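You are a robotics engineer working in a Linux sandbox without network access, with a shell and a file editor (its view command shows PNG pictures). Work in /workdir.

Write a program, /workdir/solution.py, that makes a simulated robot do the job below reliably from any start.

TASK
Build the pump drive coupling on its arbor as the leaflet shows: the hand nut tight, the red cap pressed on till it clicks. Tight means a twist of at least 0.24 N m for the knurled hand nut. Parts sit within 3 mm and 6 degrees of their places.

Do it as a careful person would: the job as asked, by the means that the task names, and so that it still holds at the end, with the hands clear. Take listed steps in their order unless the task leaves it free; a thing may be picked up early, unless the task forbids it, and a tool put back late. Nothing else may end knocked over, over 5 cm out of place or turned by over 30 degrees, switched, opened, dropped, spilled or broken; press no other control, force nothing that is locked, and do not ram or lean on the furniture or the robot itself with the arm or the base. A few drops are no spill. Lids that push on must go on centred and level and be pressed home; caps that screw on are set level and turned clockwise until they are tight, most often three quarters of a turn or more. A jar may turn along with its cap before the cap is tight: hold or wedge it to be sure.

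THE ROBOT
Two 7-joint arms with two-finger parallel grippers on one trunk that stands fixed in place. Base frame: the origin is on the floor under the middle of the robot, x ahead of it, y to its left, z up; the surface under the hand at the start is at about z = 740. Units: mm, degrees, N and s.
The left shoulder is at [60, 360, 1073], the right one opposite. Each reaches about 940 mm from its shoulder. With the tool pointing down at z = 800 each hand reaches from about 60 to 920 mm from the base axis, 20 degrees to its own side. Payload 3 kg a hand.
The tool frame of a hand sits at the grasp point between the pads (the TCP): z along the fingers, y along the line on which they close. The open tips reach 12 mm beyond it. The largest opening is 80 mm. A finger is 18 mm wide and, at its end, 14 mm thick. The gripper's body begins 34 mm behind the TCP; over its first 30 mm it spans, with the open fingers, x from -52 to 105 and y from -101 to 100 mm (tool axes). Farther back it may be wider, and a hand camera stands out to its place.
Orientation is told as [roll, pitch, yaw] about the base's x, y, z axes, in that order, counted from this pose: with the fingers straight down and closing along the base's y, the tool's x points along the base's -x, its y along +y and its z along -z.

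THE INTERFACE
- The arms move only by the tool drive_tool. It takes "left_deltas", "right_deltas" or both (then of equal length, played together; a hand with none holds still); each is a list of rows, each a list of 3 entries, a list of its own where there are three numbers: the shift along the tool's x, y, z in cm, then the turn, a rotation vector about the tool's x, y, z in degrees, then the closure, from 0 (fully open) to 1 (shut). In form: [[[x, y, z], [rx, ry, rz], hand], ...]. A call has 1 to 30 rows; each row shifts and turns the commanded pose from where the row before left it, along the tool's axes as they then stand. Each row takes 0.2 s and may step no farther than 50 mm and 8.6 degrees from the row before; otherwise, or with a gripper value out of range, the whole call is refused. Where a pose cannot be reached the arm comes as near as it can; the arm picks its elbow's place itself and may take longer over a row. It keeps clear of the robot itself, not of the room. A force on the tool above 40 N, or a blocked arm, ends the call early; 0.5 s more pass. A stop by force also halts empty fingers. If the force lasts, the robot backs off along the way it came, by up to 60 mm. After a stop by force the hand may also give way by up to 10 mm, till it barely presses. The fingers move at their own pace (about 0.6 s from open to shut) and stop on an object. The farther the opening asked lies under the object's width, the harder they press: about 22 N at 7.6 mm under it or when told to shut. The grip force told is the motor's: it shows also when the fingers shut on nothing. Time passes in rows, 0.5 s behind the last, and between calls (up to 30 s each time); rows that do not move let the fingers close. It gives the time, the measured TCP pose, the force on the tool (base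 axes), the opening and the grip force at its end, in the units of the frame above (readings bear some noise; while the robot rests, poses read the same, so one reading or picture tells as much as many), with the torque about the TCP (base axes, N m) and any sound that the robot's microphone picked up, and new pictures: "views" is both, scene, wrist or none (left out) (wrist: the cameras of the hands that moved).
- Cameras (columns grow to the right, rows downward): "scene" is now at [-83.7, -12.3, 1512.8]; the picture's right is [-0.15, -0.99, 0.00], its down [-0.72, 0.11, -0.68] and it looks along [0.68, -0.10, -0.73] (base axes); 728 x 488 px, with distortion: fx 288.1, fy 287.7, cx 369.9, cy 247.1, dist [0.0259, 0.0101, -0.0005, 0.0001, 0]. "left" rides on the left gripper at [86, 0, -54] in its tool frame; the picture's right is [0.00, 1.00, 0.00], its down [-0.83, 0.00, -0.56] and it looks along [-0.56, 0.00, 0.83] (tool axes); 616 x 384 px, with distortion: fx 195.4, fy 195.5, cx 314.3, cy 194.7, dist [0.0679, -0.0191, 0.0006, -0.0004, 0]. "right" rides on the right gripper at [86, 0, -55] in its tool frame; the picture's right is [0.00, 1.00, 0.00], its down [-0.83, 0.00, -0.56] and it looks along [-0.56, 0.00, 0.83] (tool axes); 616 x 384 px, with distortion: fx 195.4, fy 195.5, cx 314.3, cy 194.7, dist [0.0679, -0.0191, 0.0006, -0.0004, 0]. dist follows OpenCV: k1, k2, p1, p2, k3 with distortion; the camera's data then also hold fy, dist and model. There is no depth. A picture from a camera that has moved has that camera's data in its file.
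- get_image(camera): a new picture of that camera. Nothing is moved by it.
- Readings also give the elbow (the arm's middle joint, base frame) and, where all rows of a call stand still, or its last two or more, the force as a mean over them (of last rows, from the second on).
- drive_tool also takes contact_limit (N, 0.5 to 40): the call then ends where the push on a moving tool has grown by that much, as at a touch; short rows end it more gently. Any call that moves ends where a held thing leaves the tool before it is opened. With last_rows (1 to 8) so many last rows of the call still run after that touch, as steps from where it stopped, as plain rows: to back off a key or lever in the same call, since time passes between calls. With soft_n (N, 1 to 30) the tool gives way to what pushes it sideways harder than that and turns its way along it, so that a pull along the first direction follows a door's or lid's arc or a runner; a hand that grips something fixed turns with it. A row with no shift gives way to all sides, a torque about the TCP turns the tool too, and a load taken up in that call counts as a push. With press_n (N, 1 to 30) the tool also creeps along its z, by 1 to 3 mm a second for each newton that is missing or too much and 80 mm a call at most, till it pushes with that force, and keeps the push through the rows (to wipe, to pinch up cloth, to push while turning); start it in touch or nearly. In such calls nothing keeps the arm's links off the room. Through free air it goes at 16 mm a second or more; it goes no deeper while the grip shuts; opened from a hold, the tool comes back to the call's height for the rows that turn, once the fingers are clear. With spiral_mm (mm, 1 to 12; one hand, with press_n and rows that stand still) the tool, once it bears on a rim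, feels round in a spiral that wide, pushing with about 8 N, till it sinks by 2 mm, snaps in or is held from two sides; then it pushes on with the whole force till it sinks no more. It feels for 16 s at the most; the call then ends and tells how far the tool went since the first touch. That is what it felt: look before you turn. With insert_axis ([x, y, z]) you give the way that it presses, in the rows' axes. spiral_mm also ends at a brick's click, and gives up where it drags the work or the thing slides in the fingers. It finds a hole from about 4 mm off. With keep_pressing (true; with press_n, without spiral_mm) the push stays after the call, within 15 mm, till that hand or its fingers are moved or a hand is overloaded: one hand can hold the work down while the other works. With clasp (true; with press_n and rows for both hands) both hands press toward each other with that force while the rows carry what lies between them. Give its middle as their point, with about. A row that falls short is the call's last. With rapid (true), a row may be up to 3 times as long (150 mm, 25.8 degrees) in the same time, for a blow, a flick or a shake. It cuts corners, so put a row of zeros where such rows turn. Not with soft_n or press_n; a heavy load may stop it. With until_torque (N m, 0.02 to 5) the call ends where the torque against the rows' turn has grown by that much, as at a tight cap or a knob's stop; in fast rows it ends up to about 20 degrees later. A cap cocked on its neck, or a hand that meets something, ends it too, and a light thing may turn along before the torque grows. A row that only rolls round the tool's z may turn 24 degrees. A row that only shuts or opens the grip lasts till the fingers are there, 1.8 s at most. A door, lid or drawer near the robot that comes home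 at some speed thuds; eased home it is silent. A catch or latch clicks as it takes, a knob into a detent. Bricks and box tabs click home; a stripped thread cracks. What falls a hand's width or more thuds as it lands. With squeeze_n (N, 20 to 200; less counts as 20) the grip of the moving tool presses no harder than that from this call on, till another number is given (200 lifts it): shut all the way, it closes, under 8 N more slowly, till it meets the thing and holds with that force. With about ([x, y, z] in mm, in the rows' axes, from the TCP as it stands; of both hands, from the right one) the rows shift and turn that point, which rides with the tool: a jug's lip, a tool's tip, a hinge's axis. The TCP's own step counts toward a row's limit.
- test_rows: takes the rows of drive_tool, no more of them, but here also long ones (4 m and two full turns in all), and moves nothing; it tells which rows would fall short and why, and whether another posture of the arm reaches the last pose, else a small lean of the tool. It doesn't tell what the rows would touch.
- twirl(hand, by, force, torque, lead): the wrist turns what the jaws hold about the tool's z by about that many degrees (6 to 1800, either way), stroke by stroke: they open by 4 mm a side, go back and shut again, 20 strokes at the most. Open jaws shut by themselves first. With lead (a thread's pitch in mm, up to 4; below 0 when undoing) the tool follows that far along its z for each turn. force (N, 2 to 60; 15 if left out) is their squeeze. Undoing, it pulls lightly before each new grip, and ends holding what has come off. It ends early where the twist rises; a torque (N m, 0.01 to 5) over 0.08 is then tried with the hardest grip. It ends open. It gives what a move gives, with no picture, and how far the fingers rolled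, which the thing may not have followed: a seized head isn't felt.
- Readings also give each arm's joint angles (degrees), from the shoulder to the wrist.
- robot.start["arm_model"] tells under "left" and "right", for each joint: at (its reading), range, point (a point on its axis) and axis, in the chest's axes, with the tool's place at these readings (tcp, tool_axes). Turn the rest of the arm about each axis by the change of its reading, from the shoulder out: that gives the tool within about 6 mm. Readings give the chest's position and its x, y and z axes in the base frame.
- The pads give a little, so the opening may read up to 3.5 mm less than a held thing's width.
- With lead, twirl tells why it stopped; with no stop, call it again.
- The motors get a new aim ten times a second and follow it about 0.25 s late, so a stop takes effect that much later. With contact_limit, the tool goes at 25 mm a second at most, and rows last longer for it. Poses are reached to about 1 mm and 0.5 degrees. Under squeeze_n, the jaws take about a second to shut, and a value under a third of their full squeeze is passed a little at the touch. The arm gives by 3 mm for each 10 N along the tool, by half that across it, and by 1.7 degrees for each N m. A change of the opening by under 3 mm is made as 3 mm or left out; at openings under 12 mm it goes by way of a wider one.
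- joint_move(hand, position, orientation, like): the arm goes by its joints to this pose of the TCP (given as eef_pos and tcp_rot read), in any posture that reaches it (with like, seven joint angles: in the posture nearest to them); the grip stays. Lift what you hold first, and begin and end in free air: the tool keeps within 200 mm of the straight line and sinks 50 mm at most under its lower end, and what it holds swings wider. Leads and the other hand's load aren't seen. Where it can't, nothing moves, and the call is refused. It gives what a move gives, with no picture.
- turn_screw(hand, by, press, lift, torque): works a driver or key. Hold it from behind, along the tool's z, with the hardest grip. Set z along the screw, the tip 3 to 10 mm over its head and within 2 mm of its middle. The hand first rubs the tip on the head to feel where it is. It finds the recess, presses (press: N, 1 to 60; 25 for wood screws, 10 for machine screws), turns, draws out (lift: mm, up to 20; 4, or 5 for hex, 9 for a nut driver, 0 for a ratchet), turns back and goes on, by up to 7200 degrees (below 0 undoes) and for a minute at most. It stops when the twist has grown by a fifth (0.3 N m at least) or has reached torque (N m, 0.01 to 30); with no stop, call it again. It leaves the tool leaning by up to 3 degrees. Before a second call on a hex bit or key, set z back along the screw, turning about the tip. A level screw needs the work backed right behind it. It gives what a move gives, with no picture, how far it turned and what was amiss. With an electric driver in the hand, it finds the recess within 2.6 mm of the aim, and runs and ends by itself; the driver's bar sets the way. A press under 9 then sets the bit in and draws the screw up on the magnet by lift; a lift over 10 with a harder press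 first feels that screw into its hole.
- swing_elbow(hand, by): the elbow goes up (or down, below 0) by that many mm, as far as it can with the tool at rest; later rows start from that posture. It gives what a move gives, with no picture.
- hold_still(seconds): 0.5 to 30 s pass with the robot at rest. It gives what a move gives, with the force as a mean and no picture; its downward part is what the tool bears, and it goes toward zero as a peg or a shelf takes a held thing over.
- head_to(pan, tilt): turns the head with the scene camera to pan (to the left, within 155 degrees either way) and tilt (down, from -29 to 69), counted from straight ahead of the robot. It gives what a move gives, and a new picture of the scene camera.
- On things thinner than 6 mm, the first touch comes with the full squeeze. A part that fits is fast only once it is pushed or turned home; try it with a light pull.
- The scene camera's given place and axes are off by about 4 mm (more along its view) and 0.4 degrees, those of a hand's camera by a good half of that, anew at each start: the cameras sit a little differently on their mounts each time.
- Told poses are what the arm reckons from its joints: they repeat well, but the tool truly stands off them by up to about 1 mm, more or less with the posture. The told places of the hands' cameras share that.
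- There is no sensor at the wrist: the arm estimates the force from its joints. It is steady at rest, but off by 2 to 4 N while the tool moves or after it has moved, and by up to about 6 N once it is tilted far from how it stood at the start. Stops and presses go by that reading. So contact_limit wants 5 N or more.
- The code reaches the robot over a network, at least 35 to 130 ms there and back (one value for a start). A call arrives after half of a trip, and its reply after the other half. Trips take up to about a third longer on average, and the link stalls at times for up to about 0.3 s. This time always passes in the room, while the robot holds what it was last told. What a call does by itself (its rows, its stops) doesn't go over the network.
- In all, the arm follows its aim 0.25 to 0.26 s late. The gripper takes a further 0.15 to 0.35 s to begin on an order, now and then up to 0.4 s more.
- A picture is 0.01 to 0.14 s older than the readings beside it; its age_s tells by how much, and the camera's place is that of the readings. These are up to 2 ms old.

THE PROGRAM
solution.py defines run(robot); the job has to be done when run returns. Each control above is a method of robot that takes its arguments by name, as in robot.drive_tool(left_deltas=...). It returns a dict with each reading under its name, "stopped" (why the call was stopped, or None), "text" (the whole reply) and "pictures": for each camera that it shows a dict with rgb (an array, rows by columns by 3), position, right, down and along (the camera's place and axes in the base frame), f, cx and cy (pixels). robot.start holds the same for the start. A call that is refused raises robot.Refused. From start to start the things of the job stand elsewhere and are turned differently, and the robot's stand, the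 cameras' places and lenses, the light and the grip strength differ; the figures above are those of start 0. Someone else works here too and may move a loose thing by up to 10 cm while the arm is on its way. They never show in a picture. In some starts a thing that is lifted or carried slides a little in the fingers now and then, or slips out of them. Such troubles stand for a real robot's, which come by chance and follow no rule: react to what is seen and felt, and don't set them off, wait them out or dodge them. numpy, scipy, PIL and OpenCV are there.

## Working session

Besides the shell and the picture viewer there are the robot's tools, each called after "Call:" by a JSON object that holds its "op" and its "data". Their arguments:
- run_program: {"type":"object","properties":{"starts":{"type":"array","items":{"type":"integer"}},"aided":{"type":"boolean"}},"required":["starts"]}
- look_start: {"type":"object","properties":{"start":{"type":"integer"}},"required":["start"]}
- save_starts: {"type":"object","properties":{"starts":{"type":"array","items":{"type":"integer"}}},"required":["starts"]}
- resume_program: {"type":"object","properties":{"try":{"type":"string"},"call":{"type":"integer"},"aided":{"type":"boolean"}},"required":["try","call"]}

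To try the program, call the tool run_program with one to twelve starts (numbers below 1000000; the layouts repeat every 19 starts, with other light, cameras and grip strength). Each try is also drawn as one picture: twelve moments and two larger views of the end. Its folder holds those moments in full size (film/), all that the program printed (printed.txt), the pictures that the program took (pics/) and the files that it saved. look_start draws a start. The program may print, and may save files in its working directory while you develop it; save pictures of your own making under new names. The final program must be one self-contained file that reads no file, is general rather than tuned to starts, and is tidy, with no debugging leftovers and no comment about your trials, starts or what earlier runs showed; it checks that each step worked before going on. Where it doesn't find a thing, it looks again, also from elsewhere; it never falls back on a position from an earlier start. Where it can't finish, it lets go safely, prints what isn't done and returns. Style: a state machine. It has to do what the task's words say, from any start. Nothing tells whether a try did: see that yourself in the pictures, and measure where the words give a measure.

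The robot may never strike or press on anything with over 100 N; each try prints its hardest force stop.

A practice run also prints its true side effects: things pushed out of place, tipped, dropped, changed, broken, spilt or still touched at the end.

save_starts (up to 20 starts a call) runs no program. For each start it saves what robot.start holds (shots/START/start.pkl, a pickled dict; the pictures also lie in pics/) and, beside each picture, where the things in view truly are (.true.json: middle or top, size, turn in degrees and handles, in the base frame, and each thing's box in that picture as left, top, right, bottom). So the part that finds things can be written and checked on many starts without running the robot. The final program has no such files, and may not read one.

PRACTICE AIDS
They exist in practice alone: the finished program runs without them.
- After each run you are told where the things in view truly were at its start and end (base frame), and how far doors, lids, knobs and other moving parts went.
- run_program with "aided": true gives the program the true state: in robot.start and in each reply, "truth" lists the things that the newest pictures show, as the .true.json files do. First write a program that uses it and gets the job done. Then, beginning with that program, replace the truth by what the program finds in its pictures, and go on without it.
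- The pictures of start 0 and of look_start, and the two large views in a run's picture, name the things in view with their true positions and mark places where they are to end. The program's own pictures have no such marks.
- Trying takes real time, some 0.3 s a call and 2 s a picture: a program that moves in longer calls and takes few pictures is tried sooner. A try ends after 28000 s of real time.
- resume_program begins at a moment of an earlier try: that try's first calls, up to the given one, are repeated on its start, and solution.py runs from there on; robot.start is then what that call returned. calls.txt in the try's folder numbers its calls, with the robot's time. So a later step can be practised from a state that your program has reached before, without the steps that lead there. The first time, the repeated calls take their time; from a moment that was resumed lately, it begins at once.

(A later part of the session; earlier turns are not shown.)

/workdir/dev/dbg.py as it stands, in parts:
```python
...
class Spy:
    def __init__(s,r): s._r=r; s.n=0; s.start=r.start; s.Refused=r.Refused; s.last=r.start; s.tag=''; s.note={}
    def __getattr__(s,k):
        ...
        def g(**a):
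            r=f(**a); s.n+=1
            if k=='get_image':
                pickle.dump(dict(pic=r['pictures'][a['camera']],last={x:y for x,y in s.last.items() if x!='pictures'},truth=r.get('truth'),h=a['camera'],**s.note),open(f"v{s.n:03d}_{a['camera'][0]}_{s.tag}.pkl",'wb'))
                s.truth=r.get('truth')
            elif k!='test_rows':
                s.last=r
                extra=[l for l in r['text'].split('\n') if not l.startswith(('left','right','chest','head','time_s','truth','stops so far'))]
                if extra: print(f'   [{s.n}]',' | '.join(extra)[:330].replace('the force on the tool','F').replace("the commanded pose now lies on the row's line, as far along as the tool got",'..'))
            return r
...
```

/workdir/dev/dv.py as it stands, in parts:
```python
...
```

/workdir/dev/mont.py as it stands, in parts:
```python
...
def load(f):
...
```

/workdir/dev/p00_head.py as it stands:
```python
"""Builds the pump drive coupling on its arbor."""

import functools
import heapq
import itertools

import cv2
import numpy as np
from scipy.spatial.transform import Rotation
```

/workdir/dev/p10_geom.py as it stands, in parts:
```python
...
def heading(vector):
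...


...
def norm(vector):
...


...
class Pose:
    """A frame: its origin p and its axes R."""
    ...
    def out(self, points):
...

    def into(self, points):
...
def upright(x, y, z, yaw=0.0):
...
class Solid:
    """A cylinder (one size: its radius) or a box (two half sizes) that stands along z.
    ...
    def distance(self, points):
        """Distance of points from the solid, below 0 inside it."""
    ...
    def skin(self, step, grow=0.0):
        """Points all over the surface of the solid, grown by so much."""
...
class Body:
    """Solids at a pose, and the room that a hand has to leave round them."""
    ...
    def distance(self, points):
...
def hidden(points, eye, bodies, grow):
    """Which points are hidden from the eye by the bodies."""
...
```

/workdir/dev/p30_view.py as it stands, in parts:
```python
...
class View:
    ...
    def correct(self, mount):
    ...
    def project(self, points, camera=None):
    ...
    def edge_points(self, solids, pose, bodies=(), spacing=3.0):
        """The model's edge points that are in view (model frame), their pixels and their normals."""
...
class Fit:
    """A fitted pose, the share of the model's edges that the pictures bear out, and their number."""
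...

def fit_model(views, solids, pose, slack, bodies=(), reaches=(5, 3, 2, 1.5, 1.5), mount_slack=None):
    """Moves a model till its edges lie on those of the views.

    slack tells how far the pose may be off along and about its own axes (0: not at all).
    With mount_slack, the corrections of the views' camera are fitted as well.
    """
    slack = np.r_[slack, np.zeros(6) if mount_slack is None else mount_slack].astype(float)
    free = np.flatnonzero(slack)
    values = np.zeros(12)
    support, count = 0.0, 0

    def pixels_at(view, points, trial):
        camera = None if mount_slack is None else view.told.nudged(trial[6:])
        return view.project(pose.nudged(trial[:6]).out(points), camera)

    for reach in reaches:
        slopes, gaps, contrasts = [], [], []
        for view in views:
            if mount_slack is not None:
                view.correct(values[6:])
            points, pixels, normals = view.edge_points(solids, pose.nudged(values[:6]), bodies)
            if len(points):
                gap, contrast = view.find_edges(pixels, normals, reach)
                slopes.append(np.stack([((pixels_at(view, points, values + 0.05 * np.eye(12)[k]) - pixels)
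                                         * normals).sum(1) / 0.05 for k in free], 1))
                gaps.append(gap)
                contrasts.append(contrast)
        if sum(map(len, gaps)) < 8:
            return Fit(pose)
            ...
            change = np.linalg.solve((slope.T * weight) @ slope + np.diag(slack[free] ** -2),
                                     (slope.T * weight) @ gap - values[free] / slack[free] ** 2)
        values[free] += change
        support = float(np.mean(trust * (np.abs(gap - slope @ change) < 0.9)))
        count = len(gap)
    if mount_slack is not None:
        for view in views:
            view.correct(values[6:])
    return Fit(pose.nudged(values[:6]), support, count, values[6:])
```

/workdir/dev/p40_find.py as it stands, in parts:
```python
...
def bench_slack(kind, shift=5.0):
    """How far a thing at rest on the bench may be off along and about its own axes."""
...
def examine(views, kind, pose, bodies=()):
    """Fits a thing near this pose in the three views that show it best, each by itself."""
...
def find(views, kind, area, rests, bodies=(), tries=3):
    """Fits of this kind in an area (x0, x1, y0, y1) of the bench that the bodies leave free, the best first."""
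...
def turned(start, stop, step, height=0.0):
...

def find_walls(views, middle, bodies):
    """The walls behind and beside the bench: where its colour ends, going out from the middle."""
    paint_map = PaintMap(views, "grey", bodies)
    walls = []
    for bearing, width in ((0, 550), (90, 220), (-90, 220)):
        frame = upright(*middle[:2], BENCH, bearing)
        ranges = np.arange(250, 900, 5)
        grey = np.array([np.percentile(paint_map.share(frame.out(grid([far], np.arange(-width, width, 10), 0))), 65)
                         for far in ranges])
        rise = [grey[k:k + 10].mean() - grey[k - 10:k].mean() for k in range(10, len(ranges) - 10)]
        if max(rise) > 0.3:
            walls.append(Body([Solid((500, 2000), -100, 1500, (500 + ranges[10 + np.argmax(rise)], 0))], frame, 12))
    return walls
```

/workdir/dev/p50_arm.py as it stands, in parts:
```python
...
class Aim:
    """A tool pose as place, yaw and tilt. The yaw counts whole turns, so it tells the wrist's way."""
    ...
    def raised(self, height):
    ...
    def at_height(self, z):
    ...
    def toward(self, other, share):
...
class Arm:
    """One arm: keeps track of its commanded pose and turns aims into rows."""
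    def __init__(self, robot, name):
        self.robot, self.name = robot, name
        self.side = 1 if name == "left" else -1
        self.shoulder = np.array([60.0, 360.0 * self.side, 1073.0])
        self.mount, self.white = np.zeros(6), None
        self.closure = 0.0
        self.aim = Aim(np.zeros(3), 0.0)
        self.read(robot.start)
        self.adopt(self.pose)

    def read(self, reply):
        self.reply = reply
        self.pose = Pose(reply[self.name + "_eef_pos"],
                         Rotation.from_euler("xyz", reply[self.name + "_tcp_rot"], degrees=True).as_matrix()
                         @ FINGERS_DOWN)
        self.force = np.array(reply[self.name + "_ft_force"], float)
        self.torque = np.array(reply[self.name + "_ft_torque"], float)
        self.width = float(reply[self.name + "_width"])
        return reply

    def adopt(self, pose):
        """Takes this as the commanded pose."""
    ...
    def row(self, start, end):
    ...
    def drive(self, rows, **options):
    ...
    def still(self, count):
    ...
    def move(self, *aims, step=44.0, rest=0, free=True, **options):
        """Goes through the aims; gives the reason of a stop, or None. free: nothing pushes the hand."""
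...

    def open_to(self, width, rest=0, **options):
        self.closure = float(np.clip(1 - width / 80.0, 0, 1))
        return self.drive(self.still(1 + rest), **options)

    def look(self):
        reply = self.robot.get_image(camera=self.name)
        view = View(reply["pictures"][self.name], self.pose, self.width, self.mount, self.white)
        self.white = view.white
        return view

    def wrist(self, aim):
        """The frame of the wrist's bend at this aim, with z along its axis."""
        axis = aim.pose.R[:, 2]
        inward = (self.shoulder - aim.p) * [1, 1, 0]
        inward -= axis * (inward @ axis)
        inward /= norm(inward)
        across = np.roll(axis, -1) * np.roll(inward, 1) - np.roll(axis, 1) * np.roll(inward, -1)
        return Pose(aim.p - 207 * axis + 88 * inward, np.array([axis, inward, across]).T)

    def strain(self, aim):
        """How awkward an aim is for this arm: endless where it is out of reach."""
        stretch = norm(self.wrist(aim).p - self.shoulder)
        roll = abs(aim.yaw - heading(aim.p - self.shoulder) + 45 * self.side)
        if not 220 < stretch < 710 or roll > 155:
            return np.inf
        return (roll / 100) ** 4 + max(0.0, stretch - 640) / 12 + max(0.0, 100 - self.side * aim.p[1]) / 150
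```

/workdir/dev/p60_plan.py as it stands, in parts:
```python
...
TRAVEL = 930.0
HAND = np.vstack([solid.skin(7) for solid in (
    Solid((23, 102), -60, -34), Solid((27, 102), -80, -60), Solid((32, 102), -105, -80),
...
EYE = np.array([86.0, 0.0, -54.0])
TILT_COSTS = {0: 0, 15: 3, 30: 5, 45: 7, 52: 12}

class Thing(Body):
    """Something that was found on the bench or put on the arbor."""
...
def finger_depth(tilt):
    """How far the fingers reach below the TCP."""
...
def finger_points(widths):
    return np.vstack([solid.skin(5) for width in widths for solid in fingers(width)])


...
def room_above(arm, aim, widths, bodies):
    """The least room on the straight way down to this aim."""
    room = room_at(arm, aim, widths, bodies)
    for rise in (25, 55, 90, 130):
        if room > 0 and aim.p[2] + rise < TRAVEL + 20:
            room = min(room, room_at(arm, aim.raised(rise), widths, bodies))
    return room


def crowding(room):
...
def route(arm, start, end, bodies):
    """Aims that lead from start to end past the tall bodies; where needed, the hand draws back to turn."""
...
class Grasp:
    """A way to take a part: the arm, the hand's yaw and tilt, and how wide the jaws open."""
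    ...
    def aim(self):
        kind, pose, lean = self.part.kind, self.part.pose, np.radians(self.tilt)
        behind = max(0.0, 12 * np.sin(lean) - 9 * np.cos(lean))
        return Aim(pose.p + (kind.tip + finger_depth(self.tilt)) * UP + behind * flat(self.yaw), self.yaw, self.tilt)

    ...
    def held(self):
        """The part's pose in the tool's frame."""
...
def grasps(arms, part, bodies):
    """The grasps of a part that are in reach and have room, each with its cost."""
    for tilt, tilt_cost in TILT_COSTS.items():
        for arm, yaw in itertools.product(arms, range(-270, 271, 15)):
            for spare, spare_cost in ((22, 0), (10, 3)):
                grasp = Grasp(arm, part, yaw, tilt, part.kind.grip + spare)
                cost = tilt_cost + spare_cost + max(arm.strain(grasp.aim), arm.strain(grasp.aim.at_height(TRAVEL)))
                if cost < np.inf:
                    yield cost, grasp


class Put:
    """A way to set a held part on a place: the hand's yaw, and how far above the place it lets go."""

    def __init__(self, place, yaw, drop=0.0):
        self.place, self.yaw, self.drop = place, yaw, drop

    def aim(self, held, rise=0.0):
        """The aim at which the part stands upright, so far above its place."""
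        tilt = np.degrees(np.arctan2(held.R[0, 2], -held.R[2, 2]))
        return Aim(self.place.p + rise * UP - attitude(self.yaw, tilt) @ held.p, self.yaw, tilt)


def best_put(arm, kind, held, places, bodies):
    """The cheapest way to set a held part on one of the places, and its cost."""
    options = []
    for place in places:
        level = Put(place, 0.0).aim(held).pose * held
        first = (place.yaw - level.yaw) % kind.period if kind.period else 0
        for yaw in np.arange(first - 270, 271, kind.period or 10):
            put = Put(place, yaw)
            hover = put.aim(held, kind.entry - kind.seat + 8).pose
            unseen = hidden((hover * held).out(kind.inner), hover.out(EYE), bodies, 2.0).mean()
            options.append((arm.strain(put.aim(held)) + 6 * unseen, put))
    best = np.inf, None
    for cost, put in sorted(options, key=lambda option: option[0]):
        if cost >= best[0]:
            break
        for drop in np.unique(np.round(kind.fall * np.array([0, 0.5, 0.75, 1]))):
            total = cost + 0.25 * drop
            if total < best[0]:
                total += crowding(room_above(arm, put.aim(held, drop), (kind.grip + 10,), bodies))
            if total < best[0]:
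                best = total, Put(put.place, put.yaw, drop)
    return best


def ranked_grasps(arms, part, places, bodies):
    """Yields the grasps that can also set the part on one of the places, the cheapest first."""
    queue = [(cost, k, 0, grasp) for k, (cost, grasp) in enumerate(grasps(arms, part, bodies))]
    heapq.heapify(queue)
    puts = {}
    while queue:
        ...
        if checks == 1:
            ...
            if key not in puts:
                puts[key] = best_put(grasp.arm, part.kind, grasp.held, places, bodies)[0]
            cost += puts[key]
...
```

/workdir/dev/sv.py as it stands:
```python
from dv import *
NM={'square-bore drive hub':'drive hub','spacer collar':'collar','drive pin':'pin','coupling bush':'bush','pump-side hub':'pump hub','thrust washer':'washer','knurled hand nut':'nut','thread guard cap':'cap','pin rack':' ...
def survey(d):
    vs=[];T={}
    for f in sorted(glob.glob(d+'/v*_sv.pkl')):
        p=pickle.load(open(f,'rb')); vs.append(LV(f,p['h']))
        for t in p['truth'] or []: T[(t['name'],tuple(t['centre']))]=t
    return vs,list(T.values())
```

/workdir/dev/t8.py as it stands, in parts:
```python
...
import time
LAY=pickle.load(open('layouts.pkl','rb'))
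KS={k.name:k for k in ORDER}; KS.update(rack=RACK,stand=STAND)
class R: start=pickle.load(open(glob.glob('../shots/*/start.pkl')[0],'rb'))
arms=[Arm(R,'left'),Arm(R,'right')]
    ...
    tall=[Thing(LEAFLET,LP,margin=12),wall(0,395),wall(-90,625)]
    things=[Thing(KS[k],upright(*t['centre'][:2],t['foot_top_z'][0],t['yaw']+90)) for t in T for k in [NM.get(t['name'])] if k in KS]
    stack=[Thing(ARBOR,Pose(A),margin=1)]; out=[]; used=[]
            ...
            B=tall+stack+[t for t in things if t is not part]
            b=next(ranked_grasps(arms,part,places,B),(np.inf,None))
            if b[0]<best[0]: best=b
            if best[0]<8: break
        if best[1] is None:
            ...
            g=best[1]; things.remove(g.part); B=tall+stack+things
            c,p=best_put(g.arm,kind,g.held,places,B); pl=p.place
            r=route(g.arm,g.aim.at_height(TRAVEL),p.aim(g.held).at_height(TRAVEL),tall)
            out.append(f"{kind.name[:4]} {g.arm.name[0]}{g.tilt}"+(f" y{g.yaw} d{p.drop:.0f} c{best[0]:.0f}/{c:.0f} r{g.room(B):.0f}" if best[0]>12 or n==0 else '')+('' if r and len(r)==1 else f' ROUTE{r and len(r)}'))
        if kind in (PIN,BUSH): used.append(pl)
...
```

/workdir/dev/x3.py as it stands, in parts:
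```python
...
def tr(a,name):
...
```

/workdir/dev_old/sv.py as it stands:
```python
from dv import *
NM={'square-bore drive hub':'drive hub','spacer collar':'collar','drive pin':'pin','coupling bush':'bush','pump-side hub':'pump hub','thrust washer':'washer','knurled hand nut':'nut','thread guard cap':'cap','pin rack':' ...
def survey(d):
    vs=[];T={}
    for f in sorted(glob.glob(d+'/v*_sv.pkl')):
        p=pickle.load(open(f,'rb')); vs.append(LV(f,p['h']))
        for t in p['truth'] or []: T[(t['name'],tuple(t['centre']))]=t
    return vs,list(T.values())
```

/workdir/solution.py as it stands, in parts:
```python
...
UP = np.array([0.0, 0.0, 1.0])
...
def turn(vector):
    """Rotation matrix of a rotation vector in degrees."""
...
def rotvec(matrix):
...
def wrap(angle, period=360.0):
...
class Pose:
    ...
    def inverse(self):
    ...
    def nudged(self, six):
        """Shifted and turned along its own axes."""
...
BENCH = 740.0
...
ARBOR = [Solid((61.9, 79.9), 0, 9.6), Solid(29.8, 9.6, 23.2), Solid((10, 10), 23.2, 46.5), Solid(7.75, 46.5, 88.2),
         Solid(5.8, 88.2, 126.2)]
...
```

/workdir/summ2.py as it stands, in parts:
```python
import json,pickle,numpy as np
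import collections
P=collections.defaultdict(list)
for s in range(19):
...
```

```bash
cd /workdir && python3 - <<'E'
s=open('dev/p60_plan.py').read()
a=s.index('def best_put'); b=s.index('def ranked_grasps')
s=s[:a]+'''def best_put(arm, kind, held, place, bodies):
    """The cheapest way to set a held part on its place, and its cost."""
    level = Put(place, 0.0).aim(held).pose * held
    first = (place.yaw - level.yaw) % kind.period if kind.period else 0
    near = [body for body in bodies if body.distance(place.p[None])[0] < 40]
    options = [(arm.strain(Put(place, yaw).aim(held)), yaw) for yaw in np.arange(first - 270, 271, kind.period or 15)]
    best = np.inf, None
    for cost, yaw in sorted(options):
        if cost >= best[0]:
            break
        hover = Put(place, yaw).aim(held, kind.entry - kind.seat + 8).pose
        cost += 6 * hidden((hover * held).out(kind.inner), hover.out(EYE), near, 2.0).mean()
        for drop in np.unique(np.round(kind.fall * np.array([0, 0.5, 1]))):
            put, total = Put(place, yaw, drop), cost + 0.25 * drop
            if total < best[0]:
                total += crowding(room_above(arm, put.aim(held, drop), (kind.grip + 10,), bodies))
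            if total < best[0]:
                best = total, put
    return best


'''+s[b:]
s=s.replace('''def ranked_grasps(arms, part, places, bodies):
    """Yields the grasps that can also set the part on one of the places, the cheapest first."""''','''def ranked_grasps(arms, part, place, bodies):
    """Yields the grasps that can also set the part on its place, the cheapest first."""''').replace("grasp.held, places, bodies","grasp.held, place, bodies")
s=s.replace("for rise in (25, 55, 90, 130):","for rise in (30, 70, 120):").replace("solid.skin(7) for solid in (","solid.skin(8) for solid in (").replace("solid.skin(5) for width","solid.skin(7) for width")
open('dev/p60_plan.py','w').write(s)
s=open('dev/p50_arm.py').read()
s=s.replace("across = np.roll(axis, -1) * np.roll(inward, 1) - np.roll(axis, 1) * np.roll(inward, -1)","across = axis[[1, 2, 0]] * inward[[2, 0, 1]] - axis[[2, 0, 1]] * inward[[1, 2, 0]]")
open('dev/p50_arm.py','w').write(s)
s=open('dev/t8.py').read()
s=s.replace("part,places,B","part,places[0],B").replace("g.held,places,B","g.held,places[0],B").replace("if best[0]<8: break","if best[0]<12: break").replace("if best[0]>12 or","if best[0]>19 or")
open('dev/t8.py','w').write(s)
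E
cd dev; export OMP_NUM_THREADS=1; (timeout 500 python3 t8.py 0 10 > /tmp/a.txt 2>&1 & timeout 500 python3 t8.py 10 19 > /tmp/b.txt 2>&1; wait; cat /tmp/a.txt /tmp/b.txt)
```

```text
0 driv r45 y150 d0 c14/5 r20 | coll l0 y-75 d34 c17/17 r18 | pin r0 y15 d0 c11/9 r12 | pin r15 y120 d0 c7/4 r20 | pin l15 y-60 d0 c8/5 r20 | pin r15 y75 d0 c7/4 r20 | bush r15 y60 d0 c6/3 r20 | bush r0 y-15 d8 c10/7 r16 | bush r15 y45 d0 c10/7 r20 | bush r0 y45 d8 c13/8 r11 | pump r0 y45 d4 c4/4 r20 | wash r0 y0 d8 c8/5 r5 | nut r0 y60 d0 c0/0 r20 | cap l0 y0 d0 c7/5 r20 7
1 driv l45 | coll l0 | pin l15 | pin l15 | pin l15 | pin l0 | bush r0 | bush r15 | bush l30 | bush r15 | pump r0 | wash r0 | nut r0 | cap l0 8
2 driv l45 | coll l0 | pin r15 | pin l30 | pin l15 | pin r15 | bush r15 | bush r15 | bush r0 | bush r15 | pump r0 | wash r0 | nut r0 | cap l0 10
3 driv r45 | coll l45 | pin r0 | pin r15 | pin l15 | pin r15 | bush r0 | bush r15 | bush r15 | bush r15 | pump r0 | wash r0 | nut r0 | cap l0 7
4 driv l45 | coll l0 | pin l15 | pin l15 | pin l15 | pin l15 | bush l15 | bush r15 | bush l30 | bush l15 | pump l0 | wash r0 | nut l0 | cap l0 6
5 driv l45 | coll r0 | pin l15 | pin l15 | pin r15 | pin r15 | bush r0 | bush r0 | bush r15 | bush r15 | pump r0 | wash r0 | nut r0 | cap l0 6
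6 driv l45 | coll r0 | pin l15 | pin r30 | pin l15 | pin r15 | bush r15 | bush r15 | bush r15 | bush r15 | pump r0 | wash r0 | nut r0 | cap l0 7
7 driv l45 | coll l0 | pin l15 | pin l15 | pin l15 | pin l15 | bush r0 | bush r0 | bush l30 | bush l15 | pump r0 | wash r0 | nut r0 | cap l0 8
8 driv l45 | coll r0 | pin r15 | pin l15 | pin l15 | pin NONE | bush r0 | bush r30 | bush l15 | bush r15 | pump r0 | wash r0 | nut r0 | cap l0 9
9 driv l45 | coll l0 | pin l15 | pin l15 | pin l30 | pin l15 | bush r0 | bush r30 | bush r15 | bush r15 | pump l0 | wash r0 | nut r0 | cap l0 7
10 driv r45 | coll r0 | pin r15 | pin r15 | pin l15 | pin r15 | bush r15 | bush r15 | bush r0 | bush r15 | pump r0 | wash r0 | nut r0 | cap l0 7
11 driv l45 | coll l0 | pin l15 | pin r15 | pin l15 | pin r0 | bush r0 | bush r15 | bush l15 | bush r15 | pump r0 | wash r0 | nut r0 | cap r0 10
12 driv r45 | coll l0 y-90 d34 c19/14 r20 | pin l15 | pin l15 | pin r15 | pin l0 | bush r0 | bush r0 | bush l30 | bush NONE | pump r0 | wash r0 | nut r0 | cap l0 8
13 driv r45 | coll l0 | pin r15 | pin l15 | pin l15 | pin NONE | bush r0 | bush r30 | bush r15 | bush r15 | pump r0 | wash r0 | nut NONE | cap l30 y-180 d0 c21/4 r3 7
14 driv l45 y-180 d0 c19/7 r7 | coll l0 | pin l15 | pin r15 | pin l30 | pin l15 | bush r0 | bush r15 | bush r15 | bush r15 | pump r0 | wash r0 | nut l0 | cap l0 7
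15 driv r45 | coll r0 | pin r15 | pin r15 | pin l15 | pin r45 ROUTE3 | bush r30 | bush r15 | bush r15 | bush NONE | pump r0 | wash r0 | nut r0 | cap l0 8
16 driv l45 | coll l0 | pin l15 | pin r15 | pin l15 | pin l0 | bush l15 | bush r15 | bush r15 | bush r15 ROUTE2 | pump l0 | wash r0 | nut r0 | cap l0 7
17 driv l45 | coll l0 | pin l15 | pin r15 | pin l30 | pin l15 | bush r0 | bush r15 | bush l15 | bush r0 | pump l0 | wash r0 | nut r0 | cap l0 7
18 driv l45 | coll l0 | pin l15 | pin l15 | pin l15 | pin r0 | bush r0 | bush r15 | bush l0 | bush r30 y195 d0 c22/7 r10 ROUTE3 | pump r0 | wash r0 | nut r0 | cap l0 7
```

```bash
cd /workdir/dev && cat > t9.py <<'E'
from sv import *
LAY=pickle.load(open('layouts.pkl','rb'))
KS={k.name:k for k in ORDER}; KS.update(rack=RACK,stand=STAND)
class R: start=pickle.load(open(glob.glob('../shots/*/start.pkl')[0],'rb'))
arms=[Arm(R,'left'),Arm(R,'right')]
for n,name,near in [(8,'pin',(892,210)),(12,'bush',(883,-338)),(13,'pin',(944,265)),(13,'nut',(700,0)),(15,'bush',(946,-374))]:
    T=LAY[n]; tr=lambda n:[t for t in T if NM.get(t['name'])==n]
    A=np.array(tr('rack')[0]['centre'])-[90,255,10]
    L=tr('leaflet')[0]; LP=upright(*L['centre'][:2],BENCH,L['yaw']+90)*Pose([-96.5,0,0])
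    wall=lambda b,d: Body([Solid((500,2000),-100,1500,(500+d,0))],upright(*A[:2],BENCH,b),12)
    tall=[Thing(LEAFLET,LP,margin=12),wall(0,395),wall(-90,625)]
    things=[Thing(KS[k],upright(*t['centre'][:2],t['foot_top_z'][0],t['yaw']+90)) for t in T for k in [NM.get(t['name'])] if k in KS]
    part=min([t for t in things if t.kind.name==name],key=lambda t:norm(t.pose.p[:2]-near))
    later=ORDER[ORDER.index(part.kind):]+[RACK,STAND]
    B=tall+[Thing(ARBOR,Pose(A))]+[t for t in things if t is not part and t.kind in later and t.kind is not part.kind]
    print(n,name,part.pose.p,'A',A,'in leaflet frame',LP.into(part.pose.p),'yaw',LP.yaw,[(b.kind.name,(b.pose.p-part.pose.p)[:2]) for b in B[3:] if norm(b.pose.p-part.pose.p)<120])
    for tilt in (-15,0,15,30,45,52,60):
        res=[]
        for a in arms:
          for yaw in range(-270,271,5):
            g=Grasp(a,part,yaw,tilt,part.kind.grip+10)
            st=norm(a.wrist(g.aim).p-a.shoulder); roll=abs(yaw-heading(g.aim.p-a.shoulder)+45*a.side)
            if st>722 or roll>162: continue
            pose=g.aim.pose; pts=np.vstack([pose.out(HAND),a.wrist(g.aim).out(WRIST),pose.out(finger_points((g.opening,)))])
            d=[b.distance(pts).min() for b in B]; k=np.argmin(d)
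            res.append((round(d[k],1),getattr(getattr(B[k],'kind',0),'name','wall'),a.name,yaw,round(st),round(roll),round(pts[:,2].min()-BENCH)))
        print('  ',tilt,sorted(res)[::-1][:2])
E
python3 t9.py | sed 's/np.float64//g'
```

```text
8 pin [892. 210. 740.] A [635. -65. 740.] in leaflet frame [ 53.37 326.19   0.  ] yaw -3.0000000000000004 []
   -15 [((35.5), 'leaflet', 'left', -35, 721, 20, 26), ((27.8), 'leaflet', 'left', -30, 719, 25, 26)]
   0 []
   15 [((35.5), 'leaflet', 'left', -215, 721, 160, 26), ((27.8), 'leaflet', 'left', -210, 719, 155, 26)]
   30 [((46.3), 'leaflet', 'left', -215, 691, 160, 26), ((38.2), 'leaflet', 'left', -210, 688, 155, 26)]
   45 [((54.7), 'pin rack', 'left', -215, 674, 160, 26), ((49.5), 'leaflet', 'left', -210, 672, 155, 26)]
   52 [((33.4), 'pin rack', 'left', -215, 671, 160, 0), ((29.1), 'pin rack', 'left', -210, 669, 155, 3)]
   60 [((9.4), 'pin rack', 'left', -215, 671, 160, -36), ((4.7), 'pin rack', 'left', -185, 671, 130, -9)]
12 bush [ 883. -338.  740.] A [635. -15. 740.] in leaflet frame [  50.79 -269.24    0.  ] yaw 1.0 []
   -15 [((22.1), 'leaflet', 'right', 55, 715, 8, 17), ((21.1), 'leaflet', 'right', 50, 712, 3, 17)]
   0 []
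   15 [((-0.5), 'leaflet', 'right', 205, 700, 158, 17), ((-1.0), 'leaflet', 'right', 200, 698, 153, 17)]
   30 [((9.5), 'leaflet', 'right', 205, 671, 158, 17), ((4.8), 'leaflet', 'right', 200, 668, 153, 17)]
   45 [((20.3), 'leaflet', 'right', 205, 655, 159, 17), ((15.6), 'leaflet', 'right', 200, 653, 154, 17)]
   52 [((28.5), 'leaflet', 'right', -110, 717, 156, 6), ((27.8), 'leaflet', 'right', -115, 705, 161, 3)]
   60 [((38.2), 'leaflet', 'right', -115, 708, 161, -25), ((32.2), 'wall', 'right', -110, 720, 156, -21)]
13 pin [944. 265. 740.] A [685. -65. 740.] in leaflet frame [ 59.5 306.    0. ] yaw 0.0 []
   -15 []
   0 []
   15 []
   30 []
   45 [((39.7), 'leaflet', 'left', -210, 715, 159, 26), ((32.2), 'leaflet', 'left', -205, 713, 154, 26)]
   52 [((45.1), 'leaflet', 'left', -210, 712, 159, 0), ((37.5), 'leaflet', 'left', -205, 710, 154, 4)]
   60 [((33.8), 'pin rack', 'left', -210, 711, 159, -36), ((24.6), 'pin rack', 'left', -205, 710, 154, -33)]
13 nut [798. -49. 740.] A [685. -65. 740.] in leaflet frame [-86.5  -8.    0. ] yaw 0.0 [('arbor', array([-113.,  -16.]))]
   -15 [((14.0), 'arbor', 'right', 55, 683, 13, 4), ((14.0), 'arbor', 'right', 50, 681, 18, 4)]
   0 [((26.0), 'arbor', 'right', -25, 721, 93, 4), ((23.5), 'arbor', 'right', -30, 721, 98, 4)]
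   15 [((23.3), 'arbor', 'left', -205, 719, 131, 4), ((21.7), 'arbor', 'left', -200, 719, 126, 4)]
   30 [((10.4), 'arbor', 'right', 220, 649, 152, 4), ((9.5), 'arbor', 'right', 155, 672, 87, 4)]
   45 [((-0.4), 'arbor', 'right', 175, 641, 107, 4), ((-0.4), 'arbor', 'left', -185, 679, 111, 4)]
   52 [((-1.4), 'leaflet', 'right', -85, 708, 153, -4), ((-1.5), 'leaflet', 'right', -80, 721, 148, -1)]
   60 [((-1.4), 'leaflet', 'right', -90, 700, 157, -35), ((-1.8), 'leaflet', 'right', -85, 713, 152, -32)]
15 bush [ 946. -374.  740.] A [ 635. -115.  740.] in leaflet frame [ 114.64 -282.81    0.  ] yaw 2.0 []
   -15 []
   0 []
   15 []
   30 []
   45 [((-0.8), 'leaflet', 'right', 150, 718, 106, 17), ((-1.3), 'leaflet', 'right', 165, 711, 121, 17)]
   52 [((-1.2), 'leaflet', 'right', 150, 715, 106, -10), ((-1.4), 'leaflet', 'right', 170, 708, 126, 9)]
   60 [((-0.6), 'leaflet', 'right', 145, 717, 101, -43), ((-0.7), 'leaflet', 'right', 185, 712, 141, -20)]
```

```bash
cd /workdir && python3 - <<'E'
s=open('dev/p30_view.py').read()
s=s.replace('''def fit_model(views, solids, pose, slack, bodies=(), reaches=(5, 3, 2, 1.5, 1.5), mount_slack=None):
    """Moves a model till its edges lie on those of the views.

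    slack tells how far the pose may be off along and about its own axes (0: not at all).
''','''def fit_model(views, solids, pose, slack, bodies=(), reaches=(5, 3, 2, 1.5, 1.5), frame=None, mount_slack=None):
    """Moves a model till its edges lie on those of the views.

    slack tells how far it may be off along and about its own axes or those of frame (0: not at all).
''')
s=s.replace('''    support, count = 0.0, 0

    def pixels_at(view, points, trial):
        camera = None if mount_slack is None else view.told.nudged(trial[6:])
        return view.project(pose.nudged(trial[:6]).out(points), camera)
''','''    support, count = 0.0, 0
    frame = frame or pose

    def moved(trial):
        return frame.nudged(trial[:6]) * frame.inverse() * pose

    def pixels_at(view, points, trial):
        camera = None if mount_slack is None else view.told.nudged(trial[6:])
        return view.project(moved(trial).out(points), camera)
''')
s=s.replace("view.edge_points(solids, pose.nudged(values[:6]), bodies)","view.edge_points(solids, moved(values), bodies)").replace("return Fit(pose.nudged(values[:6]), support","return Fit(moved(values), support")
open('dev/p30_view.py','w').write(s)

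s=open('dev/p60_plan.py').read()
s=s.replace("TILT_COSTS = {0: 0, 15: 3, 30: 5, 45: 7, 52: 12}","TILT_COSTS = {0: 0, 15: 3, 30: 5, 45: 7, -15: 9, 52: 12}")
s=s.replace("itertools.product(arms, range(-270, 271, 15))","itertools.product(arms, range(-270, 271, 10))")
s=s.replace("behind = max(0.0, 12 * np.sin(lean) - 9 * np.cos(lean))","behind = np.sign(lean) * max(0.0, 12 * abs(np.sin(lean)) - 9 * np.cos(lean))")
open('dev/p60_plan.py','w').write(s)

s=open('dev/p50_arm.py').read()
s=s.replace("if not 220 < stretch < 710 or roll > 155:","if not 220 < stretch < 716 or roll > 160:")
s=s.replace('''    def open_to(self''','''    def reaches(self, aims):
        """Asks the robot whether the arm can follow these aims."""
        steps, start = [], self.aim
        for aim in aims:
            count = int(abs(aim.yaw - start.yaw) // 45) + 1
            steps += [start.toward(aim, (k + 1) / count).pose for k in range(count)]
            start = aim
        rows = [self.row(a, b) for a, b in zip([self.command] + steps, steps)]
        return "every row is in reach" in self.robot.test_rows(**{self.name + "_deltas": rows})["text"]

    def open_to(self''')
s=s.replace('''        self.width = float(reply[self.name + "_width"])
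''','''        self.width = float(reply[self.name + "_width"])
        self.sounds += str(reply.get("heard") or "")
''').replace('''        self.closure = 0.0
''','''        self.closure, self.sounds = 0.0, ""
        self.home = Aim([400, 330 * self.side, 1000], 0)
''')
open('dev/p50_arm.py','w').write(s)
E
cat > dev/p70_job.py <<'E'
# ---------------------------------------------------------------- the job

THREAD_PITCH = 1.75
NUT_HOME = 96.0
NUT_TWIST = 0.36
LOOKOUTS = [(470, 330), (710, 330), (710, 90), (470, 90)]


class Stuck(Exception):
    """The job can't go on."""


class Job:
    """A state machine: each state does one step, checks it and returns the next state."""

    def __init__(self, robot):
        self.robot = robot
        self.arms = [Arm(robot, "left"), Arm(robot, "right")]
        self.arm = self.arms[0]
        self.arbor = None
        self.tall, self.holders, self.loose, self.stack = [], [], [], []
        self.grasp = self.held = self.put = None
        self.tries = collections.Counter()

    def run(self):
        state = self.find_arbor
        try:
            while state:
                note('STATE', state.__name__, self.kind and self.kind.name, self.arm.reply['time_s'])  # DBG
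                state = state()
        except (Stuck, self.robot.Refused) as reason:
            self.give_up(reason)

    # ---- what is known

    @property
    def kind(self):
        """The kind of part that comes next."""
        return ORDER[len(self.stack)] if len(self.stack) < len(ORDER) else None

    def bodies(self, but=None):
        return [body for body in [self.arbor] + self.stack + self.tall + self.holders + self.loose if body is not but]

    def host(self):
        """The thing that takes the next part."""
        if self.kind is PIN:
            return self.stack[0]
        return self.stack[-4] if self.kind is BUSH else self.arbor

    def place(self):
        """The pose that the next part has when it is home."""
        host = self.host()
        spot, yaw = host.pose.p, self.arbor.pose.yaw
        if self.kind is PIN:
            spot = host.pose.out([*HOLES[len(self.stack) - ORDER.index(PIN)], 0])
        elif self.kind is PUMP_HUB:
            yaw += np.mean([wrap(heading(bush.pose.p - spot) - yaw - HOLE_ANGLES[0], 90) for bush in self.stack[-4:]])
        return upright(spot[0], spot[1], self.arbor.pose.p[2] + self.kind.seat, yaw)

    def attempt(self, what, most):
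        """Counts a try at a step of the present part, and gives the number of those before it."""
        self.tries[what, len(self.stack)] += 1
        if self.tries[what, len(self.stack)] > most:
            raise Stuck(f"{most} tries to {what} failed")
        return self.tries[what, len(self.stack)] - 1

    def register(self, view, more=()):
        """Moves the arbor and all on it to where this view shows them."""
        start = upright(*self.arbor.pose.p[:2], BENCH, self.arbor.pose.yaw)
        fit = fit_model([view], ARBOR.solids, start, [2, 2, 0.5, 0, 0, 0.3], self.bodies(self.arbor) + list(more))
        note('  register', fit.pose.p - self.arbor.pose.p, fit.support, fit.count)  # DBG
        if fit.support > 0.3:
            change = fit.pose * self.arbor.pose.inverse()
            for thing in [self.arbor] + self.stack:
                thing.pose = change * thing.pose

    # ---- moving about

    def way_to(self, arm, aim):
        """Aims from where the hand is, up, across and down to this aim; None if there is no way."""
        start, end = (point.at_height(max(point.p[2], TRAVEL)) for point in (arm.aim, aim))
        across = route(arm, start, end, self.tall)
        return across and [start] * (start.p[2] > arm.aim.p[2]) + across + [aim] * (end.p[2] > aim.p[2])

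    def go(self, arm, aim):
        """Takes a hand to an aim in free air, with the other hand out of the way."""
        if arm is not self.arm:
            self.go(self.arm, self.arm.home)
            self.arm = arm
        way = self.way_to(arm, aim)
        if not way:
            raise Stuck("the hand has no free way")
        return arm.move(*way, rest=2)

    def look_round(self, round_number):
        """Pictures of the bench from both hands; each round takes them from other places."""
        shift, yaw = [(0, 0), (-45, 20), (-20, -20), (-70, 0)][round_number % 4]
        views = []
        for arm in sorted(self.arms, key=lambda arm: arm is not self.arm):
            arm.closure = 0.0
            for x, y in LOOKOUTS:
                self.go(arm, Aim([x + shift, (y + shift / 2) * arm.side, 950], yaw * arm.side))
                views.append(arm.look())
        return views

    # ---- states: finding things

    def find_arbor(self):
        round_number = self.attempt("find the arbor and the leaflet", 3)
        for arm in self.arms:
            arm.move(arm.home)
        views = self.look_round(round_number)
        fits = find(views, ARBOR, (400, 900, -400, 400), turned(-90, 90, 15))
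        if not fits or fits[0].support < 0.25:
            return self.find_arbor
        self.arbor = Thing(ARBOR, fits[0].pose, margin=1)
        x, y, _ = self.arbor.pose.p
        fits = find(views, LEAFLET, (x + 90, x + 330, y - 280, y + 280), turned(-12, 13, 3), [self.arbor])
        if not fits:
            return self.find_arbor
        leaflet = Thing(LEAFLET, fits[0].pose, margin=12)
        self.tall = [leaflet] + find_walls(views, self.arbor.pose.p, [self.arbor, leaflet])
        self.views = views
        return self.calibrate

    def calibrate(self):
        """Corrects each hand's camera by looking at the bare arbor from three sides."""
        self.attempt("calibrate the cameras", 3)
        for arm in sorted(self.arms, key=lambda arm: arm is not self.arm):
            above, views = self.arbor.pose.p + (ARBOR_TIP + 38) * UP, []
            for yaw in (0, 90, 180):
                aim = Aim(above, -arm.side * yaw)
                arm.move(aim, rest=2) if views else self.go(arm, aim)
                views.append(arm.look())
            fit = fit_model(views, ARBOR.solids, self.arbor.pose, [10, 10, 0.7, 0, 0, 3],
                            reaches=(9, 7, 5, 3, 2, 1.5, 1.5), mount_slack=[3, 3, 3, 0.3, 0.3, 0.3])
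            note('  calib', fit.pose.p, fit.pose.yaw, fit.support, fit.mount)  # DBG
            if fit.support < 0.4:
                return self.calibrate
            arm.mount, self.arbor.pose = fit.mount, fit.pose
            for view in self.views:
                if view.white is arm.white:
                    view.correct(arm.mount)
            self.views += views[:1]
        leaflet = self.tall[0]
        leaflet.pose = fit_model(self.views, LEAFLET.solids, leaflet.pose, bench_slack(LEAFLET, 10)).pose
        return self.take_stock

    def survey(self):
        self.views = self.look_round(1 + self.attempt("find the part", 8))
        return self.take_stock

    def take_stock(self):
        """Finds the loose parts and their holders in the newest round of pictures."""
        self.holders, self.loose = [], []
        y = self.arbor.pose.p[1]
        area = (280, 1020, y - 600, y + 540)
        wanted = collections.Counter(ORDER[len(self.stack):])

        def search(kind, height=0.0, where=area):
            rests = turned(0, 180, 15) if kind.period == 180 else turned(0, 1, 1, height)
            tries = 3 + wanted[kind] + 4 * (kind is PIN)
            return [Thing(kind, fit.pose, fit.support) for fit in find(self.views, kind, where, rests, self.bodies(), tries)
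                    if fit.support > 0.2]

        self.holders += search(RACK)[:1]
        for kind in (DRIVE_HUB, PUMP_HUB, BUSH, CAP):
            if wanted[kind]:
                self.loose += search(kind)[:wanted[kind]]
        pairs = [pair for pair in itertools.product(*[search(kind) for kind in (COLLAR, NUT) if wanted[kind]])
                 if len(pair) < 2 or norm(pair[0].pose.p - pair[1].pose.p) > NUT.radius]
        self.loose += max(pairs, key=lambda pair: sum(thing.support for thing in pair), default=[])
        if wanted[WASHER]:
            for washer in search(WASHER, STAND.height)[:1]:
                self.loose.append(washer)
                self.holders.append(Thing(STAND, fit_stand(self.views, washer), margin=0.5))
        if wanted[PIN]:
            self.loose += search(PIN)[:wanted[PIN]]
        self.checked = False
        dbg_stock(self)  # DBG
        return self.choose

    # ---- states: taking a part

    def choose(self):
        """Picks the part to take next and the way to take it."""
        if self.kind is None:
            return self.finish
        options = []
        for part in [thing for thing in self.loose if thing.kind is self.kind]:
            for cost, grasp in itertools.islice(ranked_grasps(self.arms, part, self.place(), self.bodies(part)), 12):
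                way = self.way_to(grasp.arm, grasp.aim)
                if way and grasp.arm.reaches(way):
                    options.append((cost + 20 * max(0.0, 0.6 - part.support), grasp))
                    break
            if options and options[-1][0] < 12:
                break
        if not options:
            return self.survey
        self.grasp = min(options, key=lambda option: option[0])[1]
        note('  grasp', self.grasp.arm.name, self.grasp.aim.p, self.grasp.yaw, self.grasp.tilt, self.grasp.opening, [round(o[0], 1) for o in options])  # DBG
        return self.approach

    def approach(self):
        """Looks at the part and its neighbours from above, then at the part from close by."""
        grasp, part, arm = self.grasp, self.grasp.part, self.grasp.arm
        arm.closure = 0.0
        self.go(arm, grasp.aim.at_height(TRAVEL))
        view = arm.look()
        for thing in self.loose + self.holders:
            if norm(thing.pose.p - part.pose.p) < 240:
                fit = examine([view], thing.kind, thing.pose, self.bodies(thing))
                note('   nb', thing.kind.name, fit.pose.p - thing.pose.p, round(fit.support, 2), fit.count)  # DBG
        arm.closure = 1 - grasp.opening / 80
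        arm.move(grasp.aim.raised(35), rest=2)
        view = arm.look()
        fit = examine([view], part.kind, part.pose, self.bodies(part))
        note('  close', fit.pose.p - part.pose.p, fit.pose.yaw, fit.support, fit.count, dbg_truth(self, fit.pose))  # DBG
        if fit.support < 0.4:
            return self.survey
        part.pose = fit.pose
        return self.grip

    def grip(self):
        grasp, part, arm = self.grasp, self.grasp.part, self.grasp.arm
        self.attempt("grip the part", 8)
        if arm.move(grasp.aim.raised(25), grasp.aim, step=10, contact_limit=8):
            return self.survey
        self.held = centred(arm.pose.inverse() * part.pose, part.kind)
        arm.open_to(0)
        note('  width', arm.width, 'held', self.held.p)  # DBG
        if not self.holding():
            arm.open_to(grasp.opening)
            return self.survey
        self.loose.remove(part)
        return self.carry

    def holding(self):
        return abs(self.arm.width - self.kind.grip + 1) < 4

    def carry(self):
        arm = self.arm
        self.put = best_put(arm, self.kind, self.held, self.place(), self.bodies())[1]
        if not self.put:
            raise Stuck("the hand has no room at the part's place")
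        note('  put', self.put.yaw, self.put.drop)  # DBG
        arm.move(arm.aim.raised(20), step=10, free=False)
        if self.holding():
            self.go(arm, self.put.aim(self.held).at_height(TRAVEL))
        return self.align if self.holding() else self.lost

    def lost(self):
        self.attempt("keep hold of the part", 6)
        self.held = None
        return self.survey

    # ---- states: putting it on

    def align(self):
        """Holds the part just over its place and measures both in one picture."""
        arm, kind = self.arm, self.kind
        retry = self.attempt("set the part on its place", 8)
        hover = kind.entry - kind.seat + 10 if kind in (PIN, BUSH) else ARBOR_TIP - kind.seat + 10
        arm.move(self.put.aim(self.held, hover), step=10, rest=2, contact_limit=8)
        if not self.holding():
            return self.lost
        view = arm.look()
        self.register(view, [Body(kind.solids, arm.pose * self.held)])
        fit = fit_model([view], kind.solids, arm.pose * self.held, [2, 0.5, 2, 0, 3, 0], self.bodies(), frame=arm.pose)
        same = fit_model([view], kind.solids, arm.pose * self.held, [.3, .3, .3, 0, .3, 0], self.bodies(), frame=arm.pose, reaches=(1.5, 1.5))  # DBG
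        note('  inhand', (arm.pose.inverse() * fit.pose).p - self.held.p, rotvec((arm.pose.inverse() * fit.pose).R @ self.held.R.T), fit.support, same.support, fit.count, dbg_truth(self, arm.pose * self.held))  # DBG
        if retry:
            self.held = centred(arm.pose.inverse() * fit.pose, kind)
        host = self.host()
        if host is not self.arbor:
            others = self.bodies(host) + [Body(kind.solids, arm.pose * self.held)]
            fit = fit_model([view], host.kind.solids, host.pose, [0.7, 0.7, 0.2, 0, 0, 1], others, (3, 2, 1.5, 1.5))
            note('  host', fit.pose.p - host.pose.p, fit.pose.yaw - host.pose.yaw, fit.support, fit.count)  # DBG
            if fit.support > 0.4:
                host.pose = fit.pose
        self.put.place = self.place()
        if kind.period:
            self.put.yaw += wrap(self.put.place.yaw - (self.put.aim(self.held).pose * self.held).yaw, kind.period)
        arm.move(self.put.aim(self.held, hover - 5), step=10, rest=2)
        return self.insert

    def rise(self):
        """How far the held part is above its place."""
        return (self.arm.pose * self.held).p[2] - self.put.place.p[2]

    def insert(self):
        """Lowers the part, and feels for the way where it meets something."""
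        arm, put = self.arm, self.put
        goal = put.drop or -1.5
        for _ in range(5):
            before = self.rise()
            stopped = arm.move(arm.aim.raised(goal - self.rise()), step=2.5, free=False, contact_limit=7)
            note('  down', round(self.rise(), 1), bool(stopped), arm.force, (arm.pose * self.held).p[:2] - put.place.p[:2])  # DBG
            if not self.holding():
                return self.lost
            if not stopped or self.rise() < put.drop + 2.5:
                return self.press_cap if self.kind is CAP else self.release
            if before - self.rise() < 1.5:
                arm.press(8, spiral_mm=3)
                note('  spiral', round(self.rise(), 1), arm.force, (arm.pose * self.held).p[:2] - put.place.p[:2])  # DBG
                if self.rise() < put.drop + 2.5:
                    return self.press_cap if self.kind is CAP else self.release
        return self.align

    def press_cap(self):
        for force in (10, 14):
            if "snap" not in self.arm.sounds:
                self.arm.press(force)
                note('  press', self.rise(), self.arm.sounds)  # DBG
        return self.release

    def release(self):
        self.arm.open_to(self.kind.grip + 10, rest=1)
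        self.arm.move(self.arm.aim.raised(40), step=10, rest=2)
        self.held = None
        return self.inspect

    def inspect(self):
        """Checks in a picture that the part sits where it belongs."""
        kind, view = self.kind, self.arm.look()
        self.register(view, [Body(kind.solids, self.place())])
        place = self.place()
        fit = fit_model([view], kind.solids, place, [0.7, 0.7, 2, 0, 0, 2 * (kind.period > 0)], self.bodies())
        note('  inspect', fit.pose.p - place.p, fit.pose.yaw - place.yaw, fit.support, fit.count, dbg_truth(self, fit.pose))  # DBG
        fit = fit_model([view], kind.solids, place, [0.7, 0.7, 0, 0, 0, 2 * (kind.period > 0)], self.bodies())
        part = Thing(kind, fit.pose, margin=1)
        if kind is NUT:
            self.nut = part
            return self.screw
        self.stack.append(part)
        return self.choose

    def screw(self):
        """One clockwise stroke on the nut, which ends early where the nut gets tight."""
        arm, nut = self.arm, self.nut
        self.attempt("tighten the nut", 20)
        middle = heading(nut.pose.p - arm.shoulder) - 45 * arm.side
        start = Aim(nut.pose.p + (NUT.tip + finger_depth(0)) * UP, middle + 110)
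        arm.closure = 1 - (NUT.grip + 14) / 80
        if arm.aim.p[2] > start.p[2] + 20:
            arm.move(start.at_height(arm.aim.p[2]))
        arm.move(start, rest=1)
        arm.open_to(0)
        stopped = arm.move(Aim(start.p - THREAD_PITCH * 220 / 360 * UP, start.yaw - 220), free=False, until_torque=NUT_TWIST)
        angle = start.yaw - arm.aim.yaw
        note('  stroke', angle, nut.pose.p[2] - BENCH, arm.width, arm.force, arm.torque)  # DBG
        arm.open_to(NUT.grip + 14)
        nut.pose = nut.pose.raised(-THREAD_PITCH * angle / 360)
        if not stopped or angle > 25:
            return self.screw
        arm.move(arm.aim.raised(40), step=10, rest=2)
        view = arm.look()
        fit = fit_model([view], NUT.solids, nut.pose, [0.7, 0.7, 2, 0, 0, 0], self.bodies())
        note('  nut', fit.pose.p - self.arbor.pose.p, fit.support, dbg_truth(self, fit.pose))  # DBG
        self.stack.append(nut)
        return self.choose

    # ---- the end

    def finish(self):
        self.go(self.arm, self.arm.home)
        print("The coupling is built.")

    def give_up(self, reason):
        print(f"Not done: {', '.join(kind.name for kind in ORDER[len(self.stack):])} ({reason}).")


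def run(robot):
    robot = Spy(robot)  # DBG
    Job(robot).run()
E
python3 - <<'E'
s=open('/workdir/dev/p00_head.py').read()
s=s.replace("import functools","import collections\nimport functools")
open('/workdir/dev/p00_head.py','w').write(s)
s=open('/workdir/dev/p50_arm.py').read()
s=s.replace('''    def look(self):''','''    def press(self, force, **options):
        """Pushes straight down with this force."""
        self.drive(self.still(5), press_n=force, insert_axis=(self.command.R.T @ -UP).tolist(), **options)
        self.adopt(self.pose)

    def look(self):''')
open('/workdir/dev/p50_arm.py','w').write(s)
s=open('/workdir/dev/p40_find.py').read()
s=s.replace('''def find_walls(''','''def fit_stand(views, washer):
    """The pose of the stand under the washer."""
    views = sorted(views, key=lambda view: norm(view.eye - washer.pose.p))[:4]
    fits = [fit_model(views, STAND.solids, upright(*washer.pose.p[:2], BENCH, yaw), bench_slack(STAND, 1.5), [washer],
                      (3, 2, 1.5)) for yaw in range(0, 180, 10)]
    return max(fits, key=lambda fit: fit.support).pose


def find_walls(''')
open('/workdir/dev/p40_find.py','w').write(s)
s=open('/workdir/dev/p60_plan.py').read()
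s=s.replace('''class Put:''','''def centred(held, kind):
    """A part's pose in the tool's frame, set square between the pads as they do it."""
    axis = held.R[:, 2]
    return Pose(held.p * [1, 0, 1], turn(np.degrees(np.cross(axis, axis * [1, 0, 1]))) @ held.R)


class Put:''')
open('/workdir/dev/p60_plan.py','w').write(s)
s=open('/workdir/dev/dbg.py').read()
s+='''
NM.update({'pin rack':'pin rack','washer stand':'washer stand','coupling leaflet':'leaflet'})
def note(*a):
    print(*[np.round(x,2) if isinstance(x,(float,np.ndarray)) else x for x in a])
def dbg_truth(job,pose,kind=None):
    kind=kind or job.kind; T=[t for t in getattr(job.robot,'truth',None) or [] if NM.get(t['name'])==kind.name]
    if not T: return ''
    c=pose.out([0,0,kind.height/2]); t=min(T,key=lambda t:norm(t['centre']-c))
    return f"err {np.round(c-t['centre'],1)} tilt {t['tilt']}"+(f" yaw {wrap(pose.yaw-t['yaw']-90,kind.period):.1f}" if kind.period else '')
def dbg_stock(job):
    keep=getattr(job.robot,'truth',None); job.robot.truth=list(job.robot.seen.values())
    for t in job.tall[:1]+job.holders+job.loose: note('   stock',t.kind.name,t.pose.p,round(t.pose.yaw),t.support,dbg_truth(job,t.pose,t.kind))
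    job.robot.seen={}; job.robot.truth=keep
'''
s=s.replace("s.note={}","s.note={}; s.seen={}").replace("s.truth=r.get('truth')\n","s.truth=r.get('truth')\n                for t in s.truth or []: s.seen[t['name'],tuple(t['centre'])]=t\n")
s=s.replace("            elif k!='test_rows':","            elif k=='test_rows':\n                if 'every row is in reach' not in r['text']: print('   TEST',r['text'][:300])\n            else:")
s=s.replace("                s.truth=r.get","                print(f'   pic {s.n}')\n                s.truth=r.get")
open('/workdir/dev/dbg.py','w').write(s)
E
cat > mk.sh <<'E'
#!/bin/sh
# ./mk.sh        development build;  ./mk.sh final   clean build;  ./mk.sh xN   experiment
cd /workdir
case "$1" in
final) cat dev/p[0-9][0-9]_*.py | grep -v '# DBG' > solution.py;;
"") cat dev/p[0-9][0-9]_*.py dev/dbg.py > solution.py;;
*) cat dev/p[0-9][0-9]_*.py dev/dbg.py dev/$1.py > solution.py;;
esac
python3 -m py_compile solution.py
E
./mk.sh
```

```text
(no output)
```

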